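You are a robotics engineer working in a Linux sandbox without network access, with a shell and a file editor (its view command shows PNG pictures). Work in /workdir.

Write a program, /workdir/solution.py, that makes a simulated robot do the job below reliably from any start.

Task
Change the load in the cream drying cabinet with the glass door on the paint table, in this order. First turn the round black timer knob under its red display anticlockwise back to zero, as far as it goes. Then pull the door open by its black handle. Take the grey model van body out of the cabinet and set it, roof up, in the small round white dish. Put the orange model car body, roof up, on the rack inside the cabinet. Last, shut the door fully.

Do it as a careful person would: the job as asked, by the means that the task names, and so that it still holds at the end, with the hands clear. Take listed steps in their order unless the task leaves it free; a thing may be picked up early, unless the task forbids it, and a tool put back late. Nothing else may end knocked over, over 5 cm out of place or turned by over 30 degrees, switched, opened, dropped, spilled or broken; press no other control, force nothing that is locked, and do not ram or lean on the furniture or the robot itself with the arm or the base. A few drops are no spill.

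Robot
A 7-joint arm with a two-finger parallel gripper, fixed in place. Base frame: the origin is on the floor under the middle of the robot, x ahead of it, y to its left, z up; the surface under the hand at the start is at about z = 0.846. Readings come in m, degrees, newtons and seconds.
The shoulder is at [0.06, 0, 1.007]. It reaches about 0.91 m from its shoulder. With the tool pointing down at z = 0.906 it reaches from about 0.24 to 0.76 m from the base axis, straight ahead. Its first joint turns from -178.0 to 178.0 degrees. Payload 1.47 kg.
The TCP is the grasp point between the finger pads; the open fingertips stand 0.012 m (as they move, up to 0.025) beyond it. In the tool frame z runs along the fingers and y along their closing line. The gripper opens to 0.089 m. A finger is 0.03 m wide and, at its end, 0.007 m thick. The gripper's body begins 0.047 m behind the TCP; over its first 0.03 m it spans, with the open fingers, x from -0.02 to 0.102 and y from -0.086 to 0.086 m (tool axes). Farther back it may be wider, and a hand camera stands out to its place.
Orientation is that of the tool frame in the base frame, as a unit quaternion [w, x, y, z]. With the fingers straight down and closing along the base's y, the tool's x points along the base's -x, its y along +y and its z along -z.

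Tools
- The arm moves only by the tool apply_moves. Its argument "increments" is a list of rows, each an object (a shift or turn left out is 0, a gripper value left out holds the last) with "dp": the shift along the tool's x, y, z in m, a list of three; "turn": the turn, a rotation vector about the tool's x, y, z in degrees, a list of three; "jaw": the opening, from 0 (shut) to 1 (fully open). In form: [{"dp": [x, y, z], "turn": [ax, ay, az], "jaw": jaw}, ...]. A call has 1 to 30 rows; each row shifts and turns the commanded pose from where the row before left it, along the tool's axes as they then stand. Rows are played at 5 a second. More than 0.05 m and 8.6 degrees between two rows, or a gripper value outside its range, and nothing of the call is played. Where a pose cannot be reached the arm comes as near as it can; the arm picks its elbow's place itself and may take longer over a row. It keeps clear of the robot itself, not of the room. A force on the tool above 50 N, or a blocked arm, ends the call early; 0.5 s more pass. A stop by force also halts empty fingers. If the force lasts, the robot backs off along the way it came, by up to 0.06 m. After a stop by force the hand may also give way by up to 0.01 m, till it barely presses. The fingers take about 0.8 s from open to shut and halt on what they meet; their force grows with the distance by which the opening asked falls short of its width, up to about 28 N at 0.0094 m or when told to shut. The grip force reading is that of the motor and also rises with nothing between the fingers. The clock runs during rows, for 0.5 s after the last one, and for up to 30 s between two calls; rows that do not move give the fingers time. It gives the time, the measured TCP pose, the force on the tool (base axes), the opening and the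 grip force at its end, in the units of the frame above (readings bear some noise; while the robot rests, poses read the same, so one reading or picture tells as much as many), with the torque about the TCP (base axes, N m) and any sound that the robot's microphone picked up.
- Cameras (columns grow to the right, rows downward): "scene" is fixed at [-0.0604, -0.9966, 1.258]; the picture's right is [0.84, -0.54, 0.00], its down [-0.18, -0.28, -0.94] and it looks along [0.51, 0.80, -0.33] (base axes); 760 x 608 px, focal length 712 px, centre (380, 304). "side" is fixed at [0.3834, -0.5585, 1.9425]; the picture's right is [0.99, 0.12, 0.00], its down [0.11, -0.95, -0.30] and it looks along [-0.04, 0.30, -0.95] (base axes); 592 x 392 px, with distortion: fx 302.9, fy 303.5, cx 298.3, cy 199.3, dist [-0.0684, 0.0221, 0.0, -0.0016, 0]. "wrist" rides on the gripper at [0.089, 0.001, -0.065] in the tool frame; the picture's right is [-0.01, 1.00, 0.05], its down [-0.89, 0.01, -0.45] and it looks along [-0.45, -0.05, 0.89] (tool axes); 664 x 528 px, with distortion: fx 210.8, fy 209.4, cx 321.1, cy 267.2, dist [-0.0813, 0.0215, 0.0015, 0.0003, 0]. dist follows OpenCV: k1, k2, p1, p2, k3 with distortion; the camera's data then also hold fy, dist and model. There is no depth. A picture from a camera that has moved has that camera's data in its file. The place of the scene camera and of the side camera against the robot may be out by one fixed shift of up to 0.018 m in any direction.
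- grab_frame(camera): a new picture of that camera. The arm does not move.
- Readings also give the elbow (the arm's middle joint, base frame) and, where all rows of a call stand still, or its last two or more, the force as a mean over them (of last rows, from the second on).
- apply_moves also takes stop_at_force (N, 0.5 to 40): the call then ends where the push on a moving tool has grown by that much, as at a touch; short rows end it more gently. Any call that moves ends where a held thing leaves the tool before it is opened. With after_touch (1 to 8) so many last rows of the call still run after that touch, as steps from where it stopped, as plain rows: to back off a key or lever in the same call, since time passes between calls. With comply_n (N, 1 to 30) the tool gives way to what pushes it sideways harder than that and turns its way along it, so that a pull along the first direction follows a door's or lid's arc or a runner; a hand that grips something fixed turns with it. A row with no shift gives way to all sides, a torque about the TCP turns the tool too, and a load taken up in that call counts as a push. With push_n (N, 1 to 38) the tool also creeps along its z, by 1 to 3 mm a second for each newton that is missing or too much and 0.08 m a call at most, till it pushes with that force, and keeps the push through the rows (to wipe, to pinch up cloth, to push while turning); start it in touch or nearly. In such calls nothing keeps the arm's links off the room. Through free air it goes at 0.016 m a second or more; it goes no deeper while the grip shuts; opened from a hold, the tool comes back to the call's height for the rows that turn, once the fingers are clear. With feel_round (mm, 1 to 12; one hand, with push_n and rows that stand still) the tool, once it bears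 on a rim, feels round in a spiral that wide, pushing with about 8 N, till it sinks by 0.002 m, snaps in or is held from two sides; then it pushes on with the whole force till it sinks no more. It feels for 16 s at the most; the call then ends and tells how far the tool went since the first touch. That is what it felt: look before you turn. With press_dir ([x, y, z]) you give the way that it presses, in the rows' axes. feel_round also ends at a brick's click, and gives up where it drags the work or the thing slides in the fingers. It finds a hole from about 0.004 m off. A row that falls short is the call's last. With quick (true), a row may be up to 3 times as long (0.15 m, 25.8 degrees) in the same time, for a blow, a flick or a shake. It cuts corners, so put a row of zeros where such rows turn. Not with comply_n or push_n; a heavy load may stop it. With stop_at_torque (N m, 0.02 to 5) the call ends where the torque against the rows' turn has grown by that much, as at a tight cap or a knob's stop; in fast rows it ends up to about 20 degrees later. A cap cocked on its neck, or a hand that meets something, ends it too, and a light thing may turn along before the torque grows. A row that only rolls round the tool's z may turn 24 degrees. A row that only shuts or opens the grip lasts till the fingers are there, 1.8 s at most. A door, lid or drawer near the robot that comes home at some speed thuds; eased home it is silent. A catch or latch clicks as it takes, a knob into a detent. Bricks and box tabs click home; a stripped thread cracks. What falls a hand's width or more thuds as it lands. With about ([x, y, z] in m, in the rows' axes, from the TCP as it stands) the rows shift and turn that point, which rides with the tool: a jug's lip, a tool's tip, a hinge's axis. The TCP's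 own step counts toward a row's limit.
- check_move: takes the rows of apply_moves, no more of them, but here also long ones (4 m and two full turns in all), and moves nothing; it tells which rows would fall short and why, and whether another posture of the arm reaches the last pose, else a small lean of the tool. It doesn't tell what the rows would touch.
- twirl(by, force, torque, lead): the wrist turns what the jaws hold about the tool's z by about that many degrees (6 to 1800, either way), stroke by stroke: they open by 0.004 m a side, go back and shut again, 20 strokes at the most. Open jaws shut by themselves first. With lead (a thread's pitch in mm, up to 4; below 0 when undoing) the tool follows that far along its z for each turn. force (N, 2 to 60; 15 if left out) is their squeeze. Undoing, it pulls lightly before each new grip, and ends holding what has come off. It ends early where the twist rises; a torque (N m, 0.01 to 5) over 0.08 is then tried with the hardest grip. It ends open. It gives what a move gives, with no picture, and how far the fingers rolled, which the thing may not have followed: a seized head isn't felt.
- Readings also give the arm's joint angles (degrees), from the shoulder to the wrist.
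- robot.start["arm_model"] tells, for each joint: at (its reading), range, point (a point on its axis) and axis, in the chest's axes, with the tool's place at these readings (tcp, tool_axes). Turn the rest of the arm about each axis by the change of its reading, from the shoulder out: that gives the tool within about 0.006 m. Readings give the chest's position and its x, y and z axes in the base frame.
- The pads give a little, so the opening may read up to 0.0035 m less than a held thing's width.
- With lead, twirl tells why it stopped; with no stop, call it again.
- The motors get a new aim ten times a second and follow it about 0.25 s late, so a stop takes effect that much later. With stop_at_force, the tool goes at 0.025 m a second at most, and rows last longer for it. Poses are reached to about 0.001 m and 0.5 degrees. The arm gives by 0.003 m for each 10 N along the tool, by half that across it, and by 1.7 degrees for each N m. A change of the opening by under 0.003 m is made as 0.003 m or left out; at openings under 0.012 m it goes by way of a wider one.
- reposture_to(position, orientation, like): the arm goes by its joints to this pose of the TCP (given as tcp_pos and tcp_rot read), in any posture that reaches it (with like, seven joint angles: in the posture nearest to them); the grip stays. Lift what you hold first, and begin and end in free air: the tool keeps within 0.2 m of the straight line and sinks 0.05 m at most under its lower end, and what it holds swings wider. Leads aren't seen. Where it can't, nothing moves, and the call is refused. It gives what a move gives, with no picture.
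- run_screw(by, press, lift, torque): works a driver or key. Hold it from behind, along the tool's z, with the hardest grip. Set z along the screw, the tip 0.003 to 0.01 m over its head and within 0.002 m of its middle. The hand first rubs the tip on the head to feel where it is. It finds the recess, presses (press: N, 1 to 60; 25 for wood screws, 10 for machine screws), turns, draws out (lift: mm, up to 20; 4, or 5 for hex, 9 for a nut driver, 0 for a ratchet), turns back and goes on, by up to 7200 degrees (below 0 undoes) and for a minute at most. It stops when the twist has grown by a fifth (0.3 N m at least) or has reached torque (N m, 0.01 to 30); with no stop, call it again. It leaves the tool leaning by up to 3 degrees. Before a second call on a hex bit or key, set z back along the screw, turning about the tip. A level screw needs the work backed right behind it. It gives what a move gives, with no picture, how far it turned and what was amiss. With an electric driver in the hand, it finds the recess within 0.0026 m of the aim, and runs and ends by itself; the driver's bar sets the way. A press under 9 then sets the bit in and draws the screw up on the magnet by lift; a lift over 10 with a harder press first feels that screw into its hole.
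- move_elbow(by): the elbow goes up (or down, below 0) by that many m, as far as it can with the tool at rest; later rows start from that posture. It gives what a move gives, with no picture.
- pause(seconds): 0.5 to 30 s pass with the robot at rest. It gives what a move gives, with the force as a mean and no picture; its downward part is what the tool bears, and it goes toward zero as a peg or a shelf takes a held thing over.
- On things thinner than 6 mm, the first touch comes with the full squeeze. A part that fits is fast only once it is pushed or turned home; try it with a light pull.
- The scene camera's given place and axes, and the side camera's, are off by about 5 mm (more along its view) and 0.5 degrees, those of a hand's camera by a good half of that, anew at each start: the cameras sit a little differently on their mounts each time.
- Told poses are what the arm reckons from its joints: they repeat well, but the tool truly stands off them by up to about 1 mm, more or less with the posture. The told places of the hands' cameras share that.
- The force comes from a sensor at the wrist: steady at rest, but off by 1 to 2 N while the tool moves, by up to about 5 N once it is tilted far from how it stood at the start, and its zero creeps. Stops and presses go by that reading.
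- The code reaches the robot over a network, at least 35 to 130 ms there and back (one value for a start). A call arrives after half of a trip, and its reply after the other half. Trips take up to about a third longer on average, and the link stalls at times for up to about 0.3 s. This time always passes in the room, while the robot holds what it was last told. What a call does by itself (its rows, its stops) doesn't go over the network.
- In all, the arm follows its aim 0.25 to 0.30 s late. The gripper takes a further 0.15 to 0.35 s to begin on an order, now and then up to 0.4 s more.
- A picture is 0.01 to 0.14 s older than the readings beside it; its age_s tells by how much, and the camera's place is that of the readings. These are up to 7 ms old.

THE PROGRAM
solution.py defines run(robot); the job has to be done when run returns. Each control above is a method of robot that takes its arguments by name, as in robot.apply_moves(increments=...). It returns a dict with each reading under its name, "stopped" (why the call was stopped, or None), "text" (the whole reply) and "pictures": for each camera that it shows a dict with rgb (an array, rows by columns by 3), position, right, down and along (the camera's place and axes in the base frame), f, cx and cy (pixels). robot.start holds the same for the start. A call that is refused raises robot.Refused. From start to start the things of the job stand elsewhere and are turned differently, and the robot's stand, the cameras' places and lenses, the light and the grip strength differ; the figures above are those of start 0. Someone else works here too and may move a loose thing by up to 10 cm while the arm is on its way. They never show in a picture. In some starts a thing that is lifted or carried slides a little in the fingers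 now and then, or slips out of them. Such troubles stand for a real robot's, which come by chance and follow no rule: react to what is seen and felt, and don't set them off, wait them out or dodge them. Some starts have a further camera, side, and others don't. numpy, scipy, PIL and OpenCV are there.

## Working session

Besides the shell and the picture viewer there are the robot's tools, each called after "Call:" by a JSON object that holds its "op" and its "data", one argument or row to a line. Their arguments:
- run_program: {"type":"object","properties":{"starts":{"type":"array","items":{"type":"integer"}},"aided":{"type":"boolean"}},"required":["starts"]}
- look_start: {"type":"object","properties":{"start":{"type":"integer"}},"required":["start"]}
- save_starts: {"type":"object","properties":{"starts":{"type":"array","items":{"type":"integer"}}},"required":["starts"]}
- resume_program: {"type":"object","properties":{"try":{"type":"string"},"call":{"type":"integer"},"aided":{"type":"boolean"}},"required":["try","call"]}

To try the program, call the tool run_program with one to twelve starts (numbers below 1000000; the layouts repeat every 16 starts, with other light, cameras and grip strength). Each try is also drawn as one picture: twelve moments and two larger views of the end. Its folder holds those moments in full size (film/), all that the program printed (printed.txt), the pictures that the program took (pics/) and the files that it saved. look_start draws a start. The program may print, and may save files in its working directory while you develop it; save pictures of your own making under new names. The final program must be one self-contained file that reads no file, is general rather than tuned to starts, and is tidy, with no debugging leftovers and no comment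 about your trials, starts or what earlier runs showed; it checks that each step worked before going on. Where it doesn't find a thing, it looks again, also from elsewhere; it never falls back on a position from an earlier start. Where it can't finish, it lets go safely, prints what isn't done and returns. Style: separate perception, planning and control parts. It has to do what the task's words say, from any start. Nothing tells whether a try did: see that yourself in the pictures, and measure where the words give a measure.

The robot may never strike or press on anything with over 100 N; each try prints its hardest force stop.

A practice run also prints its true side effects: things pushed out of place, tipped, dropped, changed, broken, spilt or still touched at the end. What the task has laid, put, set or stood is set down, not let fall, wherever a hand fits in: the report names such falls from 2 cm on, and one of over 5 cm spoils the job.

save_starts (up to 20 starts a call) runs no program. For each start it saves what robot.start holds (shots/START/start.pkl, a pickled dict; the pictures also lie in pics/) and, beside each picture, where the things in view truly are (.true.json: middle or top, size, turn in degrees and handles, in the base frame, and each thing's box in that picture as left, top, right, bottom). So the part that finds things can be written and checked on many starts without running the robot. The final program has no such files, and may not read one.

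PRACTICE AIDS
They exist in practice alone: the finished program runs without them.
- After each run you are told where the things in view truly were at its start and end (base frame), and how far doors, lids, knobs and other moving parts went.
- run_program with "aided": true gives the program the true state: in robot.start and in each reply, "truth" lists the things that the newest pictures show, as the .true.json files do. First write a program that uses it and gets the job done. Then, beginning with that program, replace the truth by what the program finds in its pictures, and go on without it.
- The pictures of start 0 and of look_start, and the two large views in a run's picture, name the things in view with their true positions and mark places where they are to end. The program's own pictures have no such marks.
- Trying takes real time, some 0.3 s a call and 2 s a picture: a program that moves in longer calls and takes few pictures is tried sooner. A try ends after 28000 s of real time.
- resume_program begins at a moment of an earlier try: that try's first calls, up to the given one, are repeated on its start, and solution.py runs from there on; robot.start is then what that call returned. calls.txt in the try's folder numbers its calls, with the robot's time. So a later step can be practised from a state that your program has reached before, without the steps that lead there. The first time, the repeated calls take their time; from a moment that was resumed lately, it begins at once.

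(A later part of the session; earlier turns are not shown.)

```bash
cd /workdir && cat src/a_common.py src/b1_view.py
```

```text
"""Change the load of the drying cabinet: timer to zero, door open, van out into
the dish, orange car onto the rack, door shut.

Parts: geometry and the shapes of the things, perception, planning, control, the job.
Poses are 4 x 4 matrices in the base frame, lengths are in m and angles in degrees,
except for joint angles, which are in radians.
"""
from collections import namedtuple
from dataclasses import dataclass
from functools import cached_property, lru_cache, partial
from itertools import islice, product

import cv2
import numpy as np
from scipy import ndimage
from scipy.optimize import least_squares
from scipy.spatial.transform import Rotation


class Trouble(Exception):
    """A step did not work."""


# =============================================================================
# Geometry
# =============================================================================

def shift(x=0.0, y=0.0, z=0.0):
    pose = np.eye(4)
    pose[:3, 3] = x, y, z
    return pose


def turn(x=0.0, y=0.0, z=0.0):
    """The pose that turns by a rotation vector."""
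    pose = np.eye(4)
    pose[:3, :3] = cv2.Rodrigues(np.radians([x, y, z]))[0]
    return pose


def inverse(pose):
    return np.linalg.inv(pose)


def apply(pose, points):
    return np.asarray(points, float) @ pose[:3, :3].T + pose[:3, 3]


def place_all(poses, points):
    """Points of a frame at each of several poses of that frame."""
    return points @ poses[:, :3, :3].transpose(0, 2, 1) + poses[:, None, :3, 3]


def heading(vector):
    return float(np.degrees(np.arctan2(vector[1], vector[0])))


def wrap(angle, period=360.0):
    return (angle + period / 2) % period - period / 2


def unit(vectors):
    return vectors / (np.linalg.norm(vectors, axis=-1, keepdims=True) + 1e-12)


def step_between(start, end):
    """Shift and rotation vector from one pose to another, in the axes of the first."""
    step = inverse(start) @ end
    return step[:3, 3], Rotation.from_matrix(step[:3, :3]).as_rotvec(degrees=True)


def subdivide(way, length, angle):
    """The poses of a way, filled in so that no step is longer or turns more than given."""
    poses = [way[0]]
    for start, end in zip(way, way[1:]):
        move, spin = step_between(start, end)
        count = int(max(np.linalg.norm(move) / length, np.linalg.norm(spin) / angle)) + 1
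        poses += [start @ shift(*move * k / count) @ turn(*spin * k / count)
                  for k in range(1, count + 1)]
    return poses


def aimed(azimuth, pitch):
    """Tool axes with the fingers along an azimuth, pitched below level, camera underneath."""
    return turn(z=azimuth) @ turn(y=90 + pitch)


@dataclass
class Block:
    """An obstacle: a box between two corners in a frame, or that box swept round the z axis."""
    frame: np.ndarray
    low: tuple
    high: tuple
    swept: bool = False

    def distance(self, points):
        local = (points - self.frame[:3, 3]) @ self.frame[:3, :3]
        if self.swept:
            local[..., 0] = np.hypot(local[..., 0], local[..., 1])
        beyond = np.maximum(np.array(self.low) - local, local - np.array(self.high))
        return np.linalg.norm(np.maximum(beyond, 0), axis=-1) + np.minimum(beyond.max(axis=-1), 0)

    def hides(self, eye, points):
        """Whether the box is in the line of sight from an eye to each point."""
        start, ends = ((p - self.frame[:3, 3]) @ self.frame[:3, :3] for p in (eye, points))
        low, high = ((np.add(corner, inset) - start) / (ends - start + 1e-12)
                     for corner, inset in ((self.low, 0.001), (self.high, -0.001)))
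        enters, leaves = np.minimum(low, high).max(axis=-1), np.maximum(low, high).min(axis=-1)
        return (enters < leaves) & (enters < 1) & (leaves > 0)


# =============================================================================
# Shapes of the things
# =============================================================================
# The cabinet's frame has its origin on the table, under the knob and in the plane
# of the front; x points into the cabinet, y to the left and z up.  The door's frame
# has its origin on the table under the hinge, and the same axes when it is shut.

TABLE_HEIGHT = 0.846  # roughly; it only bounds the search for the cabinet
TABLE_EDGE = -0.33
CABINET_LEFT, CABINET_RIGHT, CABINET_DEPTH = 0.2945, -0.045, 0.221
CABINET_FOOT, SILL, CEILING, CABINET_TOP = 0.012, 0.028, 0.2225, 0.2325
OPENING_LEFT, OPENING_RIGHT = 0.283, 0.045
DISPLAY, DISPLAY_SIZE = np.array([-0.001, 0.0, 0.19]), np.array([0.0593, 0.0236])
KNOB, KNOB_RADIUS, KNOB_DEPTH = np.array([-0.0165, 0.0, 0.12]), 0.0135, 0.019
BUTTON, BUTTON_RADIUS = np.array([-0.003, -0.017, 0.0497]), 0.009
RACK_TOP, RACK_FRONT, RACK_BACK, RACK_MIDDLE = 0.074, 0.009, 0.207, 0.165
HINGE = (-0.016, 0.295)
DOOR_LEAF, DOOR_RAIL = np.array([(0.001, -0.248, 0.025), (0.012, -0.002, 0.225)]), 0.0285
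HANDLE, HANDLE_RADIUS, HANDLE_LENGTH = np.array([-0.0296, -0.232, 0.125]), 0.0045, 0.082
DISH_RADIUS, DISH_BASE, DISH_HEIGHT, DISH_FLOOR = 0.056, 0.049, 0.031, 0.004

JAW_MAX, JAW_TRAVEL, JAW_HANDLE = 0.089, 0.048, 0.032
JAW_RELEASE = 0.012  # the jaws open by this much to let a shell go
FINGER_HALF_WIDTH = 0.016


@dataclass(frozen=True)
class Shell:
    """A model body.  Its frame is at its middle, x towards its nose and z towards its roof."""
    name: str
    size: tuple
    orange: bool
    cabin: tuple  # x of the cabin's rear and front, under the windows
    roof: tuple  # x of the roof's rear and front


VAN = Shell("van", (0.073, 0.03, 0.028), False, (-0.0365, 0.0285), (-0.0365, 0.021))
CAR = Shell("car", (0.08, 0.029, 0.019), True, (-0.0395, 0.0185), (-0.0345, 0.008))


def resting(shell, frame, x, y, z, yaw, roll=0):
    """The pose of a shell that rests at a place in a frame, rolled onto one of its faces."""
    lie = turn(z=yaw) @ turn(x=roll)
    return frame @ shift(x, y, z + np.abs(lie[2, :3]) @ shell.size / 2) @ lie


def face_roll(pose):
    """By which multiple of 90 degrees a shell is rolled over from roof up."""
    return 90 * round(heading(pose[2, 2:0:-1]) / 90)


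def shell_corners(shell):
    return np.array(list(product((-0.5, 0, 0.5), (-0.5, 0.5), (-0.5, 0.5)))) * shell.size


def shell_block(shell, pose):
    return Block(pose, -np.array(shell.size) / 2, np.array(shell.size) / 2)


def fingertip(opening):
    """How far the fingertips stand beyond the TCP; they swing out as the jaws shut."""
    return float(np.sqrt(0.055 ** 2 - (opening / 2 - 0.009) ** 2)) - 0.03


def ball_row(start, end, radius, count):
    return [(*point, radius) for point in np.linspace(start, end, count)]


@lru_cache(maxsize=None)
def hand_balls(opening):
    """The gripper with its cameras as balls (x, y, z, radius) in the tool frame."""
    tip, half = fingertip(opening), opening / 2
    knuckle = shift(0, 0.035, -0.091) @ turn(x=-np.degrees(np.arcsin((half - 0.009) / 0.055)))
    side = ball_row((0, half + 0.006, tip - 0.018), (0, half + 0.01, tip - 0.04), 0.009, 3)
    for x in (-1, 1):
        side += ball_row((x * 0.0125, half + 0.004, tip - 0.003),
                         (x * 0.0125, half + 0.004, tip - 0.04), 0.004, 5)
        side += ball_row((x * 0.009, half + 0.011, tip - 0.044),
                         (x * 0.007, half + 0.026, tip - 0.061), 0.01, 3)
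        side += ball_row(*apply(knuckle, [(x * 0.005, 0.015, 0.047), (x * 0.005, 0.008, 0.012)]),
                         0.011, 4)
    side += [(0, y, -0.07, 0.025) for y in (0.01, 0.029)]
    side += [(0, 0.022, -0.09, 0.032), (0, 0.014, -0.115, 0.037)]
    side += ball_row((-0.053, 0.012, -0.085), (-0.053, 0.012, -0.115), 0.007, 4)
    side += [(x, 0.008, z, 0.011) for x, z in
             ((0.096, -0.068), (0.084, -0.076), (0.104, -0.082), (0.092, -0.09))]
    middle = (ball_row((0, 0, -0.13), (0, 0, -0.19), 0.04, 4)
              + ball_row((0.04, 0, -0.12), (0.085, 0, -0.09), 0.008, 4))
    return np.vstack([middle, side, np.multiply(side, (1, -1, 1, 1))])


def door_frame(cabinet, angle):
    return cabinet @ shift(*HINGE) @ turn(z=-angle)


def cabinet_blocks(cabinet):
    """The cabinet's control box, left wall, top and bottom."""
    right, left, depth = CABINET_RIGHT, CABINET_LEFT, CABINET_DEPTH
    return [Block(cabinet, (0, right, CABINET_FOOT), (depth, OPENING_RIGHT, CABINET_TOP)),
            Block(cabinet, (0, OPENING_LEFT, CABINET_FOOT), (depth, left, CABINET_TOP)),
            Block(cabinet, (0, right, CEILING), (depth, left, CABINET_TOP)),
            Block(cabinet, (0, right, CABINET_FOOT), (depth, left, SILL))]


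def rack_block(cabinet):
    return Block(cabinet, (RACK_FRONT, 0, RACK_TOP - 0.004), (RACK_BACK, CABINET_LEFT, RACK_TOP))


def door_blocks(cabinet, angle):
    """The door's leaf and its handle."""
    door = door_frame(cabinet, angle)
    half = np.array([HANDLE_RADIUS, HANDLE_RADIUS, HANDLE_LENGTH / 2])
    return [Block(door, *DOOR_LEAF), Block(door, HANDLE - half, (HANDLE + half) * (0, 1, 1))]


# =============================================================================
# Perception
# =============================================================================

Find = namedtuple("Find", "rating pose")


def best_find(finds, least):
    """The find with the highest rating, or None if none reaches the least one."""
    return max((find for find in finds if find and find.rating > least), default=None,
               key=lambda find: find.rating)


class View:
    """A picture and the model of the camera that took it."""

    def __init__(self, picture, mount=np.eye(4)):
        self.rgb = np.asarray(picture["rgb"], np.float32)
        self.told = shift(*picture["position"])
        self.told[:3, :3] = Rotation.from_matrix(
            np.c_[picture["right"], picture["down"], picture["along"]]).as_matrix()
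        self.pose = self.told @ mount
        self.focal = np.array([picture["f"], picture.get("fy", picture["f"])])
        self.centre = np.array([picture["cx"], picture["cy"]]) - 0.5
        self.distortion = np.asarray(picture.get("dist", np.zeros(5)), float)
        self.free = np.zeros(self.rgb.shape[:2], np.float32)
        self.free[3:-3, 3:-3] = 1
        self.fields = {}

    @property
    def eye(self):
        return self.pose[:3, 3]

    def project(self, points):
        return self.pixels((points - self.eye) @ self.pose[:3, :3])

    def pixels(self, points):
        """The pixels of points in the camera's frame; far outside for those beyond its field."""
        depth = np.maximum(points[..., 2], 1e-4)
        x, y = points[..., 0] / depth, points[..., 1] / depth
        k1, k2, p1, p2, k3 = self.distortion
        r = np.minimum(x * x + y * y, 6)
        gain = 1 + r * (k1 + r * (k2 + r * k3)) + 2 * np.clip(p1 * y + p2 * x, -0.1, 0.1)
        return np.stack([x * gain + p2 * r, y * gain + p1 * r], axis=-1) * self.focal + self.centre

    def ray(self, pixel):
        flat = cv2.undistortPointsIter(((pixel - self.centre) / self.focal).reshape(1, 1, 2),
                                       np.eye(3), self.distortion, None, None, (3, 50, 1e-9))
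        return unit(self.pose[:3, :3] @ (*flat.ravel(), 1))

    def mask(self, centres, radii):
        """Leave out what is hidden by balls, and all that lies under them in the picture."""
        angles = np.radians(np.arange(0, 360, 20))[:, None]
        for centre, radius in zip(centres, radii):
            across = unit(np.cross(centre - self.eye, self.pose[:3, 0]))
            rim = np.cos(angles) * across + np.sin(angles) * unit(np.cross(centre - self.eye, across))
            outline = np.clip(self.project(centre + (1.1 * radius + 0.002) * rim), -3000, 3000)
            cv2.fillPoly(self.free, [outline.astype(np.int32)], 0)
        self.free[3:] = np.minimum.accumulate(self.free[3:], axis=0)

    def sees(self, points, blocks=()):
        seen = sample(self.free, self.project(points)) > 0.5
        for block in blocks:
            seen &= ~block.hides(self.eye, points)
        return seen

    @cached_property
    def colours(self):
        """The picture smoothed, with its colour cast taken out and its pale parts at about 1."""
        smooth = cv2.GaussianBlur(self.rgb, (0, 0), 1.0) + 4
        some = smooth[::4, ::4][self.free[::4, ::4] > 0]
        some = some[some.min(axis=1) >= np.median(some.min(axis=1))]
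        return smooth / np.median(some, axis=0)

    def field(self, blur):
        """The edges' directions as doubled angles' cosine and sine, faded where they are faint."""
        if not self.fields:
            image = cv2.GaussianBlur(np.log(self.rgb + 25), (0, 0), 0.7)
            dx, dy = (cv2.Scharr(image, cv2.CV_32F, *order) / 32 for order in ((1, 0), (0, 1)))
            xx, yy, xy = (part.mean(axis=2) for part in (dx * dx, dy * dy, dx * dy))
            faint = max(4 * np.median(xx + yy), 0.012 ** 2)
            weight = self.free / (cv2.GaussianBlur(xx + yy, (0, 0), 1.5) + faint)
            self.fields[0] = np.dstack([(yy - xx) * weight, -2 * xy * weight]).astype(np.float32)
        if blur not in self.fields:
            self.fields[blur] = cv2.GaussianBlur(self.fields[0], (0, 0), blur)
        return self.fields[blur]


def sample(image, pixels):
    """An image's values at pixels; zero outside it."""
    flat = np.clip(pixels, -9, 9999).reshape(-1, 2).astype(np.float32)
    rows = np.resize(flat, (len(flat) // 1024 + 1, 1024, 2))
    values = cv2.remap(image, rows, None, cv2.INTER_LINEAR).reshape(-1, *image.shape[2:])
    return values[:len(flat)].reshape(pixels.shape[:-1] + image.shape[2:])


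def orangeness(colours):
    red, green, blue = np.moveaxis(colours + 1e-3, -1, 0)
    return np.clip(np.minimum(6 * (0.62 - blue / red), 6 * (0.85 - green / red)), 0, 1)


# An outline is an array with one row for each short piece of a solid's edges: the piece's
# middle, the piece as a vector, and the normals of the two faces that meet along it.
# Where the normals' product is large, the edge is blunt and shows only against the background.

def loft(near, far, spacing):
    """The outline of the solid between two flat rings of corners."""
    near, far = np.array(near, float), np.array(far, float)
    cap = unit(np.cross(near, np.roll(near, -1, axis=0)).sum(axis=0))
    if cap @ (far - near).mean(axis=0) < 0:
        near, far, cap = near[::-1], far[::-1], -cap
    sides, pieces = unit(np.cross(np.roll(near, -1, axis=0) - near, far - near)), []
    for k, side in enumerate(sides):
        after = (k + 1) % len(near)
        for start, end, other in ((near[k], near[after], -cap), (far[k], far[after], cap),
                                  (near[k], far[k], sides[k - 1])):
            count = int(np.linalg.norm(end - start) / spacing + 0.9)
            pieces += [(start + (end - start) * (n + 0.5) / count, (end - start) / count, side, other)
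                       for n in range(count)]
    return np.array(pieces)


def box_outline(low, high, spacing):
    corners = [(low[1], low[2]), (high[1], low[2]), (high[1], high[2]), (low[1], high[2])]
    return loft(*([(x, y, z) for y, z in corners] for x in (low[0], high[0])), spacing)


def ring(radius, z, count):
    """The corners of a level polygon round a circle."""
    angles, radius = np.linspace(0, 2 * np.pi, count, endpoint=False), radius / np.cos(np.pi / count)
    return np.c_[radius * np.cos(angles), radius * np.sin(angles), np.full(count, z)]


def peg_outline(tip, radius, count):
    """The outline of a round thing that stands out from the cabinet's front."""
    return loft(*(tip + np.roll(ring(radius, x, count), 1, axis=1) for x in (0, -tip[0])), 0.005)


def panel_outline(x, low, high, spacing):
    """The outline of a flat rectangle that faces out of the cabinet."""
    outline = box_outline((x, *low), (x + 1e-4, *high), spacing)
    outline[:, 2] = np.where(outline[:, 3, :1] < -0.5, 0, outline[:, 2])
    return outline[outline[:, 3, 0] < -0.5]


def traces(view, outline, poses):
    """How an outline shows at each pose: its pieces' pixels and vectors, and which face the eye."""
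    relative = (inverse(view.pose) @ poses).astype(np.float32)
    axes, outline = relative[:, :3, :3], outline.astype(np.float32)
    middles = outline[:, 0] @ axes.transpose(0, 2, 1) + relative[:, None, :3, 3]
    pixels = view.pixels(middles)
    vectors = 4 * (view.pixels(middles + outline[:, 1] @ axes.transpose(0, 2, 1) / 4) - pixels)
    eyes = -np.einsum("nab,na->nb", axes, relative[:, :3, 3])
    first, second = (eyes @ outline[:, k].T > (outline[:, 0] * outline[:, k]).sum(axis=1)
                     for k in (2, 3))
    sharp = (outline[:, 2] * outline[:, 3]).sum(axis=1) < 0.6
    return pixels, vectors, (first != second) | (first & sharp)


def agreement(views, outline, poses, blur, blocks=()):
    """How well the pictures' edges run along an outline at each pose.

    It is about 0 for chance, and also for edges that all run the same way."""
    if len(poses) > 1500:
        return np.concatenate([agreement(views, outline, poses[k:k + 1500], blur, blocks)
                               for k in range(0, len(poses), 1500)])
    total, weight, shown = 0.0, 1e-6, 0.0
    for view in views:
        pixels, vectors, facing = traces(view, outline, poses)
        across, down = np.moveaxis(vectors, -1, 0)
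        length = np.hypot(across, down) + 1e-6
        share = np.minimum(length, 12) * facing
        share *= sample(view.free, pixels) / (share.sum(axis=1, keepdims=True) + 1e-6)
        for block in blocks:
            share *= ~block.hides(view.eye, place_all(poses, outline[:, 0]))
        whole = share.sum(axis=1)
        fields = np.moveaxis(sample(view.field(blur), pixels), -1, 0)
        for field, part in zip(fields, (across ** 2 - down ** 2, 2 * across * down)):
            part /= length ** 2
            part -= ((part * share).sum(axis=1) / (whole + 1e-6))[:, None]
            total += (part * field * share).sum(axis=1)
            weight += (part * part * share).sum(axis=1)
        shown += whole
    return total / np.maximum(weight, 0.3 * shown) * np.minimum(1, shown / (0.6 + 0.15 * len(views)))


def level_poses(x, y, z, yaw):
    """Upright poses from arrays of places and headings."""
    x, y, z, yaw = (part.ravel() for part in np.broadcast_arrays(x, y, z, np.radians(yaw)))
    poses = np.tile(np.eye(4), (len(x), 1, 1))
    poses[:, :3, 3] = np.c_[x, y, z]
    poses[:, :2, :2] = np.c_[np.cos(yaw), -np.sin(yaw), np.sin(yaw), np.cos(yaw)].reshape(-1, 2, 2)
    return poses


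def settle(rate, pose, steps, turns, rounds=12):
    """Shift and turn a pose by steps along the base's axes while its rating grows."""
    grid = np.array(list(product(*[np.unique([-step, 0, step]) for step in (*steps, *turns)])))
    spins = Rotation.from_rotvec(grid[:, 3:], degrees=True).as_matrix()
    for _ in range(rounds):
        poses = np.tile(pose, (len(grid), 1, 1))
        poses[:, :3, :3] = spins @ pose[:3, :3]
        poses[:, :3, 3] += grid[:, :3]
        ratings = rate(poses)
        pose = poses[ratings.argmax()]
        if not grid[ratings.argmax()].any():
            break
    return Find(float(ratings.max()), pose)
```

```bash
cd /workdir && cat src/b2_cabinet.py src/b3_things.py
```

```text
CABINET_OUTLINE = np.concatenate([
    box_outline((0, CABINET_RIGHT, CABINET_FOOT), (CABINET_DEPTH, CABINET_LEFT, CABINET_TOP), 0.015),
    panel_outline(0, (OPENING_RIGHT, SILL), (OPENING_LEFT, CEILING), 0.015),
    panel_outline(DISPLAY[0], DISPLAY[1:] - DISPLAY_SIZE / 2, DISPLAY[1:] + DISPLAY_SIZE / 2, 0.005),
    peg_outline(KNOB, KNOB_RADIUS, 20), peg_outline(BUTTON, BUTTON_RADIUS, 12)])
DOOR_OUTLINE = np.concatenate([
    box_outline(*DOOR_LEAF, 0.015),
    loft(*(HANDLE + ring(HANDLE_RADIUS, end * HANDLE_LENGTH / 2, 12) for end in (-1, 1)), 0.006),
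    panel_outline(0, DOOR_LEAF[0, 1:] + DOOR_RAIL, DOOR_LEAF[1, 1:] - DOOR_RAIL, 0.015)])


def red_spots(view):
    """The middles of red patches, among them the display's digits."""
    red, green, blue = np.moveaxis(view.colours, -1, 0)
    mask = ((red > 1.45 * np.maximum(green, blue)) & (red > 0.3) & (view.free > 0)).astype(np.uint8)
    mask = cv2.morphologyEx(mask, cv2.MORPH_CLOSE, np.ones((9, 9), np.uint8))
    _, _, stats, middles = cv2.connectedComponentsWithStats(mask)
    return middles[(stats[:, cv2.CC_STAT_AREA] > 12) & (stats[:, cv2.CC_STAT_AREA] < 6000)]


def panel_likeness(view, poses):
    """How much there is a dark knob and a green button on a pale panel, for each cabinet pose."""
    pale = list(product([0], (-0.028, 0.026), (0.08, 0.16)))
    spots = [KNOB + (0, 0.005, -0.005), BUTTON + (0, 0, 0.004), BUTTON - (0, 0, 0.004)] + pale
    colours = sample(view.colours, view.project(place_all(poses, np.array(spots)))) + 1e-3
    panel = np.median(colours[:, 3:].min(axis=2), axis=1)
    dark = 1 - colours[:, 0].max(axis=1) / panel
    green = (1 - colours[:, 1:3, 0] / colours[:, 1:3, 1]).max(axis=1)
    return np.clip(dark / 0.4, 0, 1) * (1 + np.clip(green / 0.3, 0, 1)) / 2 * (panel > 0.25)


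def search_cabinet(view):
    """The cabinet's rough pose from one picture, with a rating, or None."""
    poses = []
    for ray in map(view.ray, red_spots(view)):
        x, y, z = (view.eye + np.geomspace(0.15, 2.5, 200)[:, None] * ray - (0, 0, DISPLAY[2])).T
        likely = (np.abs(z - TABLE_HEIGHT) < 0.04) & (np.hypot(x, y) < 1.0)
        poses += list(level_poses(*(part[likely, None] for part in (x, y, z)),
                                  heading(ray) + np.arange(-78, 79, 3)))
    poses = np.reshape(poses, (-1, 4, 4))
    poses = poses[panel_likeness(view, poses) > 0.4] if len(poses) else poses
    if not len(poses):
        return None

    def rate(poses, blur):
        return agreement([view], CABINET_OUTLINE, poses, blur) + 0.2 * panel_likeness(view, poses)

    return best_find((settle(partial(rate, blur=1), pose, (0.003, 0.003, 0.0015), (0, 0, 1))
                      for pose in poses[np.argsort(-rate(poses, 2.5))[:6]]), 0.55)


def search_door(views, cabinet, low, high):
    """The door's angle within a range, with its rating."""
    for step, blur in ((0.5, 1.5), (0.1, 0.7)):
        angles = np.arange(low, high, step)
        poses = np.array([door_frame(cabinet, angle) for angle in angles])
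        ratings = agreement(views, DOOR_OUTLINE, poses, blur, cabinet_blocks(cabinet))
        angle = float(angles[ratings.argmax()])
        low, high = angle - 1, angle + 1
    return float(ratings.max()), angle


def read_knob(view, cabinet):
    """How far clockwise from straight up the knob's white mark points, or None if it isn't seen."""
    slips = np.linspace(-0.002, 0.002, 11)
    guesses = np.array(list(product(range(-60, 300, 2), slips, slips[::5])))
    spokes = np.array([cabinet @ shift(-KNOB_DEPTH, *KNOB[1:]) @ turn(x=angle) @ shift(0, y, z)
                       for angle, y, z in guesses])
    points = np.array(list(product([0], (-0.0028, 0, 0.0028), np.linspace(0.001, 0.0105, 8))))
    brightness = sample(view.rgb.mean(axis=2) * view.free, view.project(place_all(spokes, points)))
    right, mark, left = np.moveaxis(brightness.reshape(-1, 3, 8), 1, 0)
    contrast = (mark - (left + right) / 2).mean(axis=1)
    if contrast.max() <= 0.25 * np.median(brightness):
        return None
    return float(guesses[contrast.argmax(), 0])


def nearest_edges(view, outline, pose, blocks, reach):
    """The picture's edges next to an outline: its points, their edges' pixels and normals."""
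    pixels, vectors, facing = (part[0] for part in traces(view, outline, pose[None]))
    shown = facing & view.sees(apply(pose, outline[:, 0]), blocks)
    pixels, along = pixels[shown], unit(vectors[shown])
    normals = along[:, ::-1] * (1, -1)
    offsets = np.arange(-reach - 2, reach + 2.1, 0.25)
    lines = pixels[:, None] + offsets[:, None] * normals[:, None]
    profile = np.mean([sample(view.rgb, lines + k * along[:, None]) for k in (-1.5, 0, 1.5)], axis=0)
    slope = 4 * np.linalg.norm(ndimage.gaussian_filter1d(profile, 2.8, axis=1, order=1), axis=2)
    peaks = (slope == ndimage.maximum_filter1d(slope, 5, axis=1)) & (np.abs(offsets) <= reach)
    merit = peaks * np.sqrt(slope) * np.exp(-(offsets / reach) ** 2) * (slope > 4)
    found, best = merit.max(axis=1) > 0, merit.argmax(axis=1)
    return outline[shown, 0][found], lines[found, best[found]], normals[found]


def fit_cabinet(views, cabinet, door):
    """Fit the cabinet, its door and the hand camera's seat on its bracket to the pictures' edges.

    Gives these three and the share of the edges that lie where they should."""
    count = len(views)
    spread = np.r_[[0.05] * 3, 10, 10, 0.002, 0.003, 0.004, [0.3] * 3, [0.0004] * 3 * count]

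    def unpack(values):
        values = values * spread
        mount = shift(*values[5:8]) @ turn(*values[8:11])
        cameras = [shift(*slip) @ view.told @ mount
                   for view, slip in zip(views, values[11:].reshape(count, 3))]
        return cabinet @ shift(*values[:3]) @ turn(z=values[3]), door + values[4], mount, cameras

    def misses(values, edges):
        body, angle, _, cameras = unpack(values)
        parts = product(zip(views, map(inverse, cameras)), (body, door_frame(body, angle)))
        return np.concatenate([
            ((view.pixels(apply(camera @ pose, points)) - pixels) * normals).sum(axis=1)
            for ((view, camera), pose), (points, pixels, normals) in zip(parts, edges)])

    def residuals(values, edges, scale):
        miss = misses(values, edges) / scale
        return np.r_[0.7 * np.sign(miss) * np.sqrt(np.log1p(miss ** 2)), values]

    values, shares = np.zeros(len(spread)), []
    for reach in (8, 6, 4, 3, 2, 2):
        body, angle, _, cameras = unpack(values)
        blocks, edges = cabinet_blocks(body) + door_blocks(body, angle)[:1], []
        for view, view.pose in zip(views, cameras):
            edges += [nearest_edges(view, CABINET_OUTLINE, body, blocks, reach),
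                      nearest_edges(view, DOOR_OUTLINE, door_frame(body, angle), blocks, reach)]
        values = least_squares(residuals, values, args=(edges, reach / 4), max_nfev=8).x
        shares.append(np.abs(misses(values, edges)) < 0.7)
    return (*unpack(values)[:3], shares[-1].sum() / max(len(shares[0]), 100))


DISH_OUTLINE = loft(ring(DISH_BASE, 0, 36), ring(DISH_RADIUS, DISH_HEIGHT - 0.0005, 36), 0.012)


@lru_cache(maxsize=None)
def shell_outline(shell, spacing=0.005):
    """A body with two wheel arches, and the cabin on it, which may hide the bonnet."""
    length, width, height = np.array(shell.size) / 2 - (0.0005, 0.0014, 0.0005)
    belt, arch = -0.001, ((-0.0075, 0), (-0.0035, 0.005), (0.0035, 0.005), (0.0075, 0))
    side = ([(-length, belt), (-length, -height)]
            + [(axle + x, z - height) for axle in (-0.022, 0.023) for x, z in arch]
            + [(length, -height), (length, belt)])
    body = loft(*([(x, y, z) for x, z in side] for y in (-width, width)), spacing)
    normals = body[:, 2:]
    normals[normals[..., 2] < -0.1] = (0, 0, -1)
    normals[body[:, 0, 2] < 1e-4 - height] /= 2
    normals[(normals[..., 2] > 0.9) & (body[:, :1, 0] < shell.cabin[1])] = 0
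    normals[normals[..., 2] > 0.9] = unit(np.array([height - belt, 0, length - shell.roof[1]])) / 2
    cabin = loft(*([(rear, -y, z), (front, -y, z), (front, y, z), (rear, y, z)] for rear, front, y, z
                   in ((*shell.cabin, width - 0.001, belt),
                       (*shell.roof, width - 0.0024, height - 0.0008))), spacing)
    cabin[:, 2:] /= 2
    return np.concatenate([body, cabin[cabin[:, 0, 2] > belt + 1e-4]])


def leading(poses, ratings, count):
    """The best rated poses, leaving out those that are nearly the same as a better one."""
    kept = []
    for pose in poses[np.argsort(-ratings)[:400]]:
        if len(kept) < count and all(np.linalg.norm((pose - other)[:3, 3]) > 0.012
                                     or abs(pose[:3, 0] @ other[:3, 0]) < 0.9 for other in kept):
            kept.append(pose)
    return kept


def search_dish(views, cabinet, spots):
    """The dish near one of some spots in the cabinet's frame, as a Find, or None."""
    poses = cabinet @ level_poses(*spots[:, :2].T, 0, 0)
    rate = partial(agreement, views, DISH_OUTLINE)
    rough = [settle(partial(rate, blur=1), pose, (0.0015, 0.0015, 0), (0, 0, 0)).pose
             for pose in leading(poses, rate(poses, blur=2), 5)]
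    return best_find((settle(partial(rate, blur=0), pose, (0.0004, 0.0004, 0), (0, 0, 0))
                      for pose in rough), 0.6)


def orange_share(views, shell, poses, scale, blocks):
    """How orange the pictures are at points of a shell's box, scaled by a factor."""
    points = np.array(list(product((-0.5, -0.2, 0.2, 0.5), (-0.5, 0.5), (-0.5, 0.2))))
    places = place_all(poses, points * shell.size * scale)
    total, weight = 0.0, 0.0
    for view in views:
        seen = view.sees(places, blocks)
        total += (seen * orangeness(sample(view.colours, view.project(places)))).mean(axis=1)
        weight += seen.mean(axis=1)
    return total / np.maximum(weight, 0.25)


def shell_rating(views, shell, blocks, poses, blur, spacing=0.005):
    """How well the pictures show a shell at each pose, by its edges and its colour."""
    orange = orange_share(views, shell, poses, 0.75, blocks)
    return (agreement(views, shell_outline(shell, spacing), poses, blur, blocks)
            - 0.5 * (1 - orange if shell.orange else orange))


def search_shell(views, cabinet, spots, shell):
    """A shell on any of its long faces, near one of some spots, as a Find, or None."""
    spots = spots[np.any([view.sees(apply(cabinet, spots)) for view in views], axis=0)]
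    places = spots + (0, 0, shell.size[2] / 2)
    if shell.orange and len(places):
        places = places[orange_share(views, shell, cabinet @ level_poses(*places.T, 0), 0.2, ()) > 0.4]
    if not len(places):
        return None
    poses = cabinet @ level_poses(*places.T[..., None], np.arange(0, 360, 10))
    rate, finds = partial(shell_rating, views, shell, ()), []
    for pose, end, roll in product(leading(poses, rate(poses, 2, 0.012), 5),
                                   (0, 180), (0, 90, 180, 270)):
        lying = resting(shell, pose, 0, 0, -shell.size[2] / 2, end, roll)
        finds.append(settle(partial(rate, blur=1.5), lying, (0.002, 0.002, 0), (0, 0, 3), 6))
    finds.sort(key=lambda find: -find.rating)
    return best_find((settle(partial(rate, blur=0), find.pose, (0.0005, 0.0005, 0), (0, 0, 0.8))
                      for find in finds[:12]), 0.35 if shell.orange else 0.6)


def shell_in_place(view, cabinet, shell, pose):
    """False if a close picture shows that a shell is no longer where it was found."""
    blocks = [rack_block(cabinet)]
    if view.sees(apply(pose, 0.7 * shell_corners(shell)), blocks).mean() < 0.3:
        return True
    rate = partial(shell_rating, [view], shell, blocks, blur=1)
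    here = settle(rate, pose, (0.001, 0.001, 0.0007), (0, 0, 0), 3).rating
    sight = turn(z=heading(pose[:3, 3] - view.eye))
    along, across = np.mgrid[-0.1:0.1:0.01, -0.1:0.1:0.001].reshape(2, -1)
    away = (np.abs(along) > 0.025) | (np.abs(across) > 0.0045)
    around = rate(sight @ level_poses(along[away], across[away], 0, 0) @ inverse(sight) @ pose)
    return here > max(around.max() - 0.03, 0.0 if shell.orange else 0.4)
```

```bash
cd /workdir && cat src/c_plan.py
```

```text
# =============================================================================
# Planning
# =============================================================================

class Chain:
    """The arm's kinematics, for many postures at once."""

    TURN_WEIGHT = 0.3
    FOLD_LIMIT = np.radians(162)  # beyond this the elbow or the wrist folds onto the arm

    def __init__(self, start):
        model = start["arm_model"]
        chest = shift(*start["chest position"])
        chest[:3, :3] = np.transpose(start["chest axes"])
        self.home = np.radians(model["at"])
        self.low, self.high = np.radians(model["range"]).T
        self.high[[3, 5]] = np.minimum(self.high[[3, 5]], self.FOLD_LIMIT)
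        self.points = apply(chest, model["point"])
        self.axes = unit(np.array(model["axis"]) @ chest[:3, :3].T)
        self.cross = np.array([np.cross(np.eye(3), axis) for axis in self.axes])
        tool = shift(*model["tcp"])
        tool[:3, :3] = Rotation.from_matrix(np.transpose(model["tool_axes"])).as_matrix()
        self.tool = chest @ tool
        self.shoulder = self.points[0]

    def forward(self, postures):
        """The tool poses, and a point on each joint's axis and its direction."""
        angles = (postures - self.home)[:, :, None, None]
        joints = np.tile(np.eye(4), (len(postures), 7, 1, 1))
        joints[..., :3, :3] += (np.sin(angles) * self.cross
                                + (1 - np.cos(angles)) * (self.cross @ self.cross))
        joints[..., :3, 3] = self.points - np.einsum("njab,jb->nja", joints[..., :3, :3],
                                                     self.points)
        for k in range(1, 7):
            joints[:, k] = joints[:, k - 1] @ joints[:, k]
        points = np.einsum("njab,jb->nja", joints[..., :3, :3], self.points) + joints[..., :3, 3]
        axes = np.einsum("njab,jb->nja", joints[..., :3, :3], self.axes)
        return joints[:, 6] @ self.tool, points, axes

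    def solve(self, pose, postures, rounds):
        """Move postures to a tool pose by the least joint motion, as the robot does.

        Gives the new postures and which of them arrived."""
        for _ in range(rounds):
            tools, points, axes = self.forward(postures)
            spin = Rotation.from_matrix(pose[:3, :3] @ tools[:, :3, :3].transpose(0, 2, 1))
            error = np.hstack([pose[:3, 3] - tools[:, :3, 3], spin.as_rotvec() * self.TURN_WEIGHT])
            rates = np.concatenate([np.cross(axes, tools[:, None, :3, 3] - points),
                                    axes * self.TURN_WEIGHT], axis=2)
            normal = rates.transpose(0, 2, 1) @ rates + 1e-5 * np.eye(6)
            step = (rates @ np.linalg.solve(normal, error[..., None]))[..., 0]
            step /= np.maximum(1, np.abs(step).max(axis=1, keepdims=True) / 0.4)
            postures = np.clip(postures + step, self.low, self.high)
        return postures, np.linalg.norm(error, axis=1) < 1e-3

    def slack(self, postures):
        """How far the joint that is nearest to its end still is from it."""
        return np.minimum(postures - self.low, self.high - postures).min(axis=1)


ROUGH_HAND = np.array([(0, 0.04, 0, 0.028), (0, -0.04, 0, 0.028), (0, 0, 0, 0.028),
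                       (0, 0.055, -0.055, 0.036), (0, -0.055, -0.055, 0.036),
                       (-0.01, 0, -0.1, 0.058), (0.093, 0, -0.08, 0.026), (0.06, 0, -0.105, 0.02)])


def clearance(blocks, centres, radii):
    """The least gap between balls and obstacles, for each set of centres."""
    return np.min([(block.distance(centres) - radii).min(axis=-1) for block in blocks], axis=0)


def hand_clearance(blocks, way, opening):
    balls = hand_balls(opening)
    tools = np.array(subdivide(way, 0.01, 5))
    return float(clearance(blocks, place_all(tools, balls[:, :3]), balls[:, 3]).min())


class Scene:
    """What is known of the work place, and the obstacles that follow from it."""

    def __init__(self):
        self.cabinet = None
        self.door = 0.0
        self.dish = None
        self.shells = {}

    def local(self, pose):
        return (inverse(self.cabinet) @ pose)[:3, 3]

    def moved(self, pose, back=0.0, up=0.0):
        """A pose drawn back from the cabinet and raised."""
        return shift(*self.cabinet[:3, :3] @ (-back, 0, up)) @ pose

    def inside(self, pose):
        x, y, z = self.local(pose)
        return x > 0 and OPENING_RIGHT < y < OPENING_LEFT and z < CEILING

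    def spots(self, place, radius):
        """A grid on the rack, or else on the table and in the dish, round a place on it."""
        x, y = np.mgrid[TABLE_EDGE - 0.1:RACK_BACK:0.005, -0.5:0.44:0.005].reshape(2, -1)
        z = np.zeros(len(x))
        if place[0] > 0:
            return np.c_[x, y, z + RACK_TOP][(x > RACK_FRONT) & (np.abs(y - RACK_MIDDLE) < 0.11)]
        if self.dish is not None:
            z[np.hypot(*(np.c_[x, y] - self.local(self.dish)[:2]).T) < DISH_BASE] = DISH_FLOOR
        return np.c_[x, y, z][(x < -0.012) & (np.hypot(x - place[0], y - place[1]) < radius)]

    def supports(self):
        """The surfaces that the shells rest on."""
        blocks = [Block(self.cabinet, (-0.47, -2, -0.1), (1, 2, 0)),
                  Block(self.cabinet, (RACK_FRONT, 0, 0), (1, CABINET_LEFT, RACK_TOP))]
        if self.dish is not None:
            blocks.append(Block(self.dish, (-1, -1, 0), (DISH_RADIUS, 1, DISH_FLOOR), swept=True))
        return blocks

    def things(self, without=()):
        """The other obstacles.  Beside the cabinet and at the table's ends stands other gear."""
        boxes = [((0, -2, 0), (1, -0.1, 0.16)), ((0, CABINET_LEFT, 0), (1, 2, 0.26)),
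                 ((-0.22, -2, 0), (1, -0.36, 0.16)), ((-0.35, -2, 0), (1, -0.55, 0.35)),
                 ((-0.35, 0.45, 0), (1, 2, 0.03)), ((-0.35, 0.62, 0), (1, 2, 0.14)),
                 ((-0.35, 0.8, 0), (1, 2, 0.7)), ((0.2, -2, 0), (1, 2, 2)),
                 (BUTTON - BUTTON_RADIUS, BUTTON + BUTTON_RADIUS)]
        if "knob" not in without:
            boxes.append(((-KNOB_DEPTH, *KNOB[1:] - KNOB_RADIUS), (0, *KNOB[1:] + KNOB_RADIUS)))
        blocks = cabinet_blocks(self.cabinet) + [Block(self.cabinet, *box) for box in boxes]
        if "door" not in without:
            blocks += door_blocks(self.cabinet, self.door)
        if self.dish is not None:
            blocks.append(Block(self.dish, (DISH_RADIUS - 0.005, -1, 0),
                                (DISH_RADIUS, 1, DISH_HEIGHT), swept=True))
        return blocks + [shell_block(shell, pose) for shell, pose in self.shells.items()
                         if shell not in without]

    def blocks(self, without=()):
        return self.supports() + self.things(without)


@dataclass
class Option:
    """One way to do a step: the tool's poses, beginning in free air, and what the links avoid."""
    cost: float
    way: list
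    blocks: list
    details: object = None


@dataclass
class Approach:
    """How to get to the beginning of a way: a new posture, if one is needed, then tool poses."""
    cost: float
    posture: np.ndarray
    way: list


class Planner:
    """Chooses postures and joint routes that keep the arm's links off the room."""

    LINK_GAP = 0.012
    ROOMY_GAP = 0.05
    JOINT_SLACK = np.radians(6)
    ROOMY_SLACK = np.radians(25)
    TRAVEL_GAP = 0.025
    PERCH_HEIGHT = 0.31
    REPOSTURE_COST = 0.4

    def __init__(self, chain):
        self.chain = chain
        self.random = np.random.default_rng(0)
        shoulder = shift(*chain.shoulder)
        self.stand = [Block(shoulder, (-0.35, -0.2, -1), (0.16, 0.2, -0.26)),
                      Block(shoulder, (-1, -1, -1), (-0.3, 1, 1)),
                      Block(shoulder, (-0.3, -0.2, -1), (-0.19, 0.2, 1))]

    def link_gap(self, postures, blocks, with_hand=False):
        """The least gap of the links to the room and to the robot itself, for each posture."""
        tools, points, axes = self.chain.forward(postures)
        shoulder, elbow, wrist = points[:, 0], points[:, 3], points[:, 5]
        upper = [(shoulder + axes[:, 2] * s, r) for s, r in ((0, 0.1), (0.09, 0.085), (0.18, 0.06))]
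        column = [(shoulder - axes[:, 0] * s, 0.07) for s in (0.08, 0.15, 0.22)]
        middle = [(elbow + axes[:, 3] * s, 0.065) for s in (-0.045, 0.045)]
        middle += [(wrist - axes[:, 4] * s, 0.062) for s in (0.27, 0.2, 0.14)]
        outer = [(wrist - axes[:, 4] * 0.07, 0.065)]
        outer += [(wrist + axes[:, 5] * s, 0.05) for s in (-0.04, 0.04)]
        outer += [(tools[:, :3, 3] - tools[:, :3, 2] * s, 0.045) for s in (0.2, 0.25)]
        hand = list(zip(place_all(tools, ROUGH_HAND[:, :3]).transpose(1, 0, 2), ROUGH_HAND[:, 3]))

        def packed(balls):
            return np.stack([ball[0] for ball in balls], axis=1), np.array([b[1] for b in balls])

        room = clearance(blocks, *packed(upper[1:] + middle + outer + (hand if with_hand else [])))
        stand = clearance(self.stand, *packed(middle + outer + hand))
        (far, far_radii), (near, near_radii) = packed(outer + hand), packed(upper + column)
        own = np.linalg.norm(far[:, :, None] - near[:, None], axis=-1)
        own = (own - far_radii[:, None] - near_radii).min(axis=(1, 2))
        return np.minimum(room, 2 * np.minimum(stand, own) + self.LINK_GAP)

    def follow(self, postures, way, blocks, present=False):
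        """Predict how the arm follows a way from each posture.

        Gives a cost for each (infinite where it can't) and the last postures.
        From the present posture it may go on as long as things get no tighter."""
        postures = postures.copy()
        gap, slack, rate = (np.full(len(postures), value) for value in (np.inf, np.inf, 0.0))
        alive = np.arange(len(postures))
        least_gap, least_slack = self.LINK_GAP, self.JOINT_SLACK
        if present:
            least_gap = min(least_gap, self.link_gap(postures, blocks)[0] - 0.002)
            least_slack = min(least_slack, self.chain.slack(postures)[0] - 0.02)
        for pose in subdivide(way, 0.025, 6):
            if not len(alive):
                break
            new, arrived = self.chain.solve(pose, postures[alive], 3)
            rate[alive] = np.maximum(rate[alive], np.abs(new - postures[alive]).max(axis=1))
            gap[alive] = np.minimum(gap[alive], self.link_gap(new, blocks))
            slack[alive] = np.minimum(slack[alive], self.chain.slack(new))
            postures[alive] = new
            alive = alive[arrived & (gap[alive] > least_gap) & (rate[alive] < 0.35)
                          & (slack[alive] > least_slack)]
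        cost = np.full(len(postures), np.inf)
        cost[alive] = (np.maximum(0, 1 - gap / self.ROOMY_GAP) + 2 * rate
                       + np.maximum(0, 1 - slack / self.ROOMY_SLACK))[alive]
        return cost, postures

    def can_follow(self, posture, way, blocks):
        return np.isfinite(self.follow(posture[None], way, blocks, present=True)[0][0])

    def from_perch(self, scene, option, now, failed):
        """The best Approach to an option that takes a new posture high above it, or None."""
        seeds = self.random.uniform(self.chain.low, self.chain.high, (150, 7)) * 0.85
        seeds[:30] = now + self.random.normal(0, 0.4, (30, 7))
        postures, arrived = self.chain.solve(option.way[0], seeds, 25)
        postures = postures[arrived]
        postures = postures[np.isfinite(self.follow(postures, option.way, option.blocks)[0])]
        blocks, best = scene.blocks(), None
        for ascent in self.ascents(scene, option.way[0]) if len(postures) else []:
            up, perched = self.follow(postures, ascent, blocks)
            perched = perched[np.isfinite(up)]
            down, there = self.follow(perched, ascent[::-1], blocks)
            cost = np.max([0.5 * down, self.follow(there, option.way, option.blocks)[0],
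                           1 - self.chain.slack(perched) / self.ROOMY_SLACK], axis=0)
            cost += self.REPOSTURE_COST + 0.05 * np.linalg.norm(perched - now, axis=1)
            for other in failed:
                cost += 0.3 + (np.linalg.norm(perched - other, axis=1) < 1)
            if cost.min(initial=np.inf) < (best.cost - 0.05 if best else np.inf):
                best = Approach(cost.min(), perched[cost.argmin()], ascent[::-1])
            if best and best.cost < self.REPOSTURE_COST + 0.7:
                break
        return best

    def clear_ways(self, scene, ways):
        """Those ways between two poses on which the hand keeps its distance."""
        blocks = scene.blocks()
        ends = [hand_clearance(blocks, [ways[0][k]], JAW_TRAVEL) for k in (0, -1)]
        needed = min(self.TRAVEL_GAP, min(ends) - 0.002)
        return (way for way in ways if hand_clearance(blocks, way, JAW_TRAVEL) > needed)

    def links(self, scene, start, goal):
        """Ways of the tool from one pose to another: straight, or drawn back and raised."""
        ways = [[start, goal]]
        for back, height in product((0, 0.06), (0.12, 0.2, self.PERCH_HEIGHT)):
            out, down = ([pose, scene.moved(pose, back),
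                          scene.moved(pose, back, max(0, height - scene.local(pose)[2]))]
                         for pose in (start, goal))
            ways.append(out + down[::-1])
        return self.clear_ways(scene, ways)

    def ascents(self, scene, pose):
        """Ways of the tool up to a perch above everything, where the arm can change posture."""
        lowest = hand_clearance([Block(scene.cabinet, (-2, -2, -1), (2, 2, 0))], [pose], JAW_TRAVEL)
        rise = max(0.0, self.PERCH_HEIGHT - lowest)
        return self.clear_ways(scene, [[pose, scene.moved(pose, back), scene.moved(pose, back, rise)]
                                       for back in (0, 0.05, 0.1, -0.05)])

    def approach(self, scene, pose, posture, option, failed):
        """The best Approach to an option from the arm's present pose and posture, or None."""
        blocks, found = scene.blocks(), []
        for link in islice(self.links(scene, pose, option.way[0]), 2):
            cost, there = self.follow(posture[None], link, blocks, present=True)
            if np.isfinite(cost[0]):
                rest = self.follow(there, option.way, option.blocks)[0][0]
                found.append(Approach(max(0.5 * cost[0], rest), None, link[1:]))
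                break
        if not found or found[0].cost > self.REPOSTURE_COST + 0.3:
            found.append(self.from_perch(scene, option, posture, failed))
        return min((a for a in found if a and np.isfinite(a.cost)), key=lambda a: a.cost,
                   default=None)

    def choose(self, scene, pose, posture, options, failed):
        """The option that is best in all, with its Approach, or None.

        Changes of posture that have failed make others, most of all similar ones, less welcome."""
        best, best_cost = None, np.inf
        for tried, option in enumerate(sorted(options, key=lambda option: option.cost)[:80]):
            if best_cost < option.cost + 0.45 + 0.06 * tried:
                break
            approach = self.approach(scene, pose, posture, option, failed)
            if approach and option.cost + approach.cost < best_cost:
                best, best_cost = (option, approach), option.cost + approach.cost
        return best

    def route(self, start, goal, blocks):
        """Postures from start to goal between which the joints can move straight, or None."""
        ends = self.link_gap(np.array([start, goal]), blocks, with_hand=True)

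        def free(corners):
            line = np.vstack([np.linspace(a, b, int(np.abs(b - a).max() / 0.06) + 2)
                              for a, b in zip(corners, corners[1:])])
            needed = np.minimum(self.ROOMY_GAP, np.minimum(
                ends[0] - 0.003 + 0.04 * np.linalg.norm(line - start, axis=1),
                ends[1] - 0.003 + 0.04 * np.linalg.norm(line - goal, axis=1)))
            return all(np.all(self.link_gap(line[::k], blocks, with_hand=True) > needed[::k])
                       for k in (5, 1))

        if free([start, goal]):
            return self.in_short_legs([start, goal])
        low, high = self.chain.low + self.JOINT_SLACK, self.chain.high - self.JOINT_SLACK
        for spread, shares in product((0.15, 0.3, 0.5, 0.8), ([0.5], [0.1, 0.9], [0, 0.5, 1])):
            middles = start + np.outer(shares, goal - start)
            detours = [np.vstack([start, np.clip(self.random.normal(middles, spread), low, high),
                                  goal]) for _ in range(150)]
            detours.sort(key=lambda corners: np.linalg.norm(np.diff(corners, axis=0), axis=1).sum())
            for corners in detours:
                if free(corners):
                    return self.in_short_legs(corners)
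        return None

    def in_short_legs(self, corners):
        """Split a route until the tool goes nearly straight on each leg; leave out its start."""
        legs = []
        for start, end in zip(corners, corners[1:]):
            track = self.chain.forward(np.linspace(start, end, 11))[0][:, :3, 3]
            bulge = np.linalg.norm(track - np.linspace(track[0], track[-1], 11), axis=1).max()
            sag = track[[0, -1], 2].min() - track[:, 2].min()
            if bulge > 0.1 or sag > 0.025:
                legs += self.in_short_legs([start, (start + end) / 2, end])
            else:
                legs.append(end)
        return legs
```

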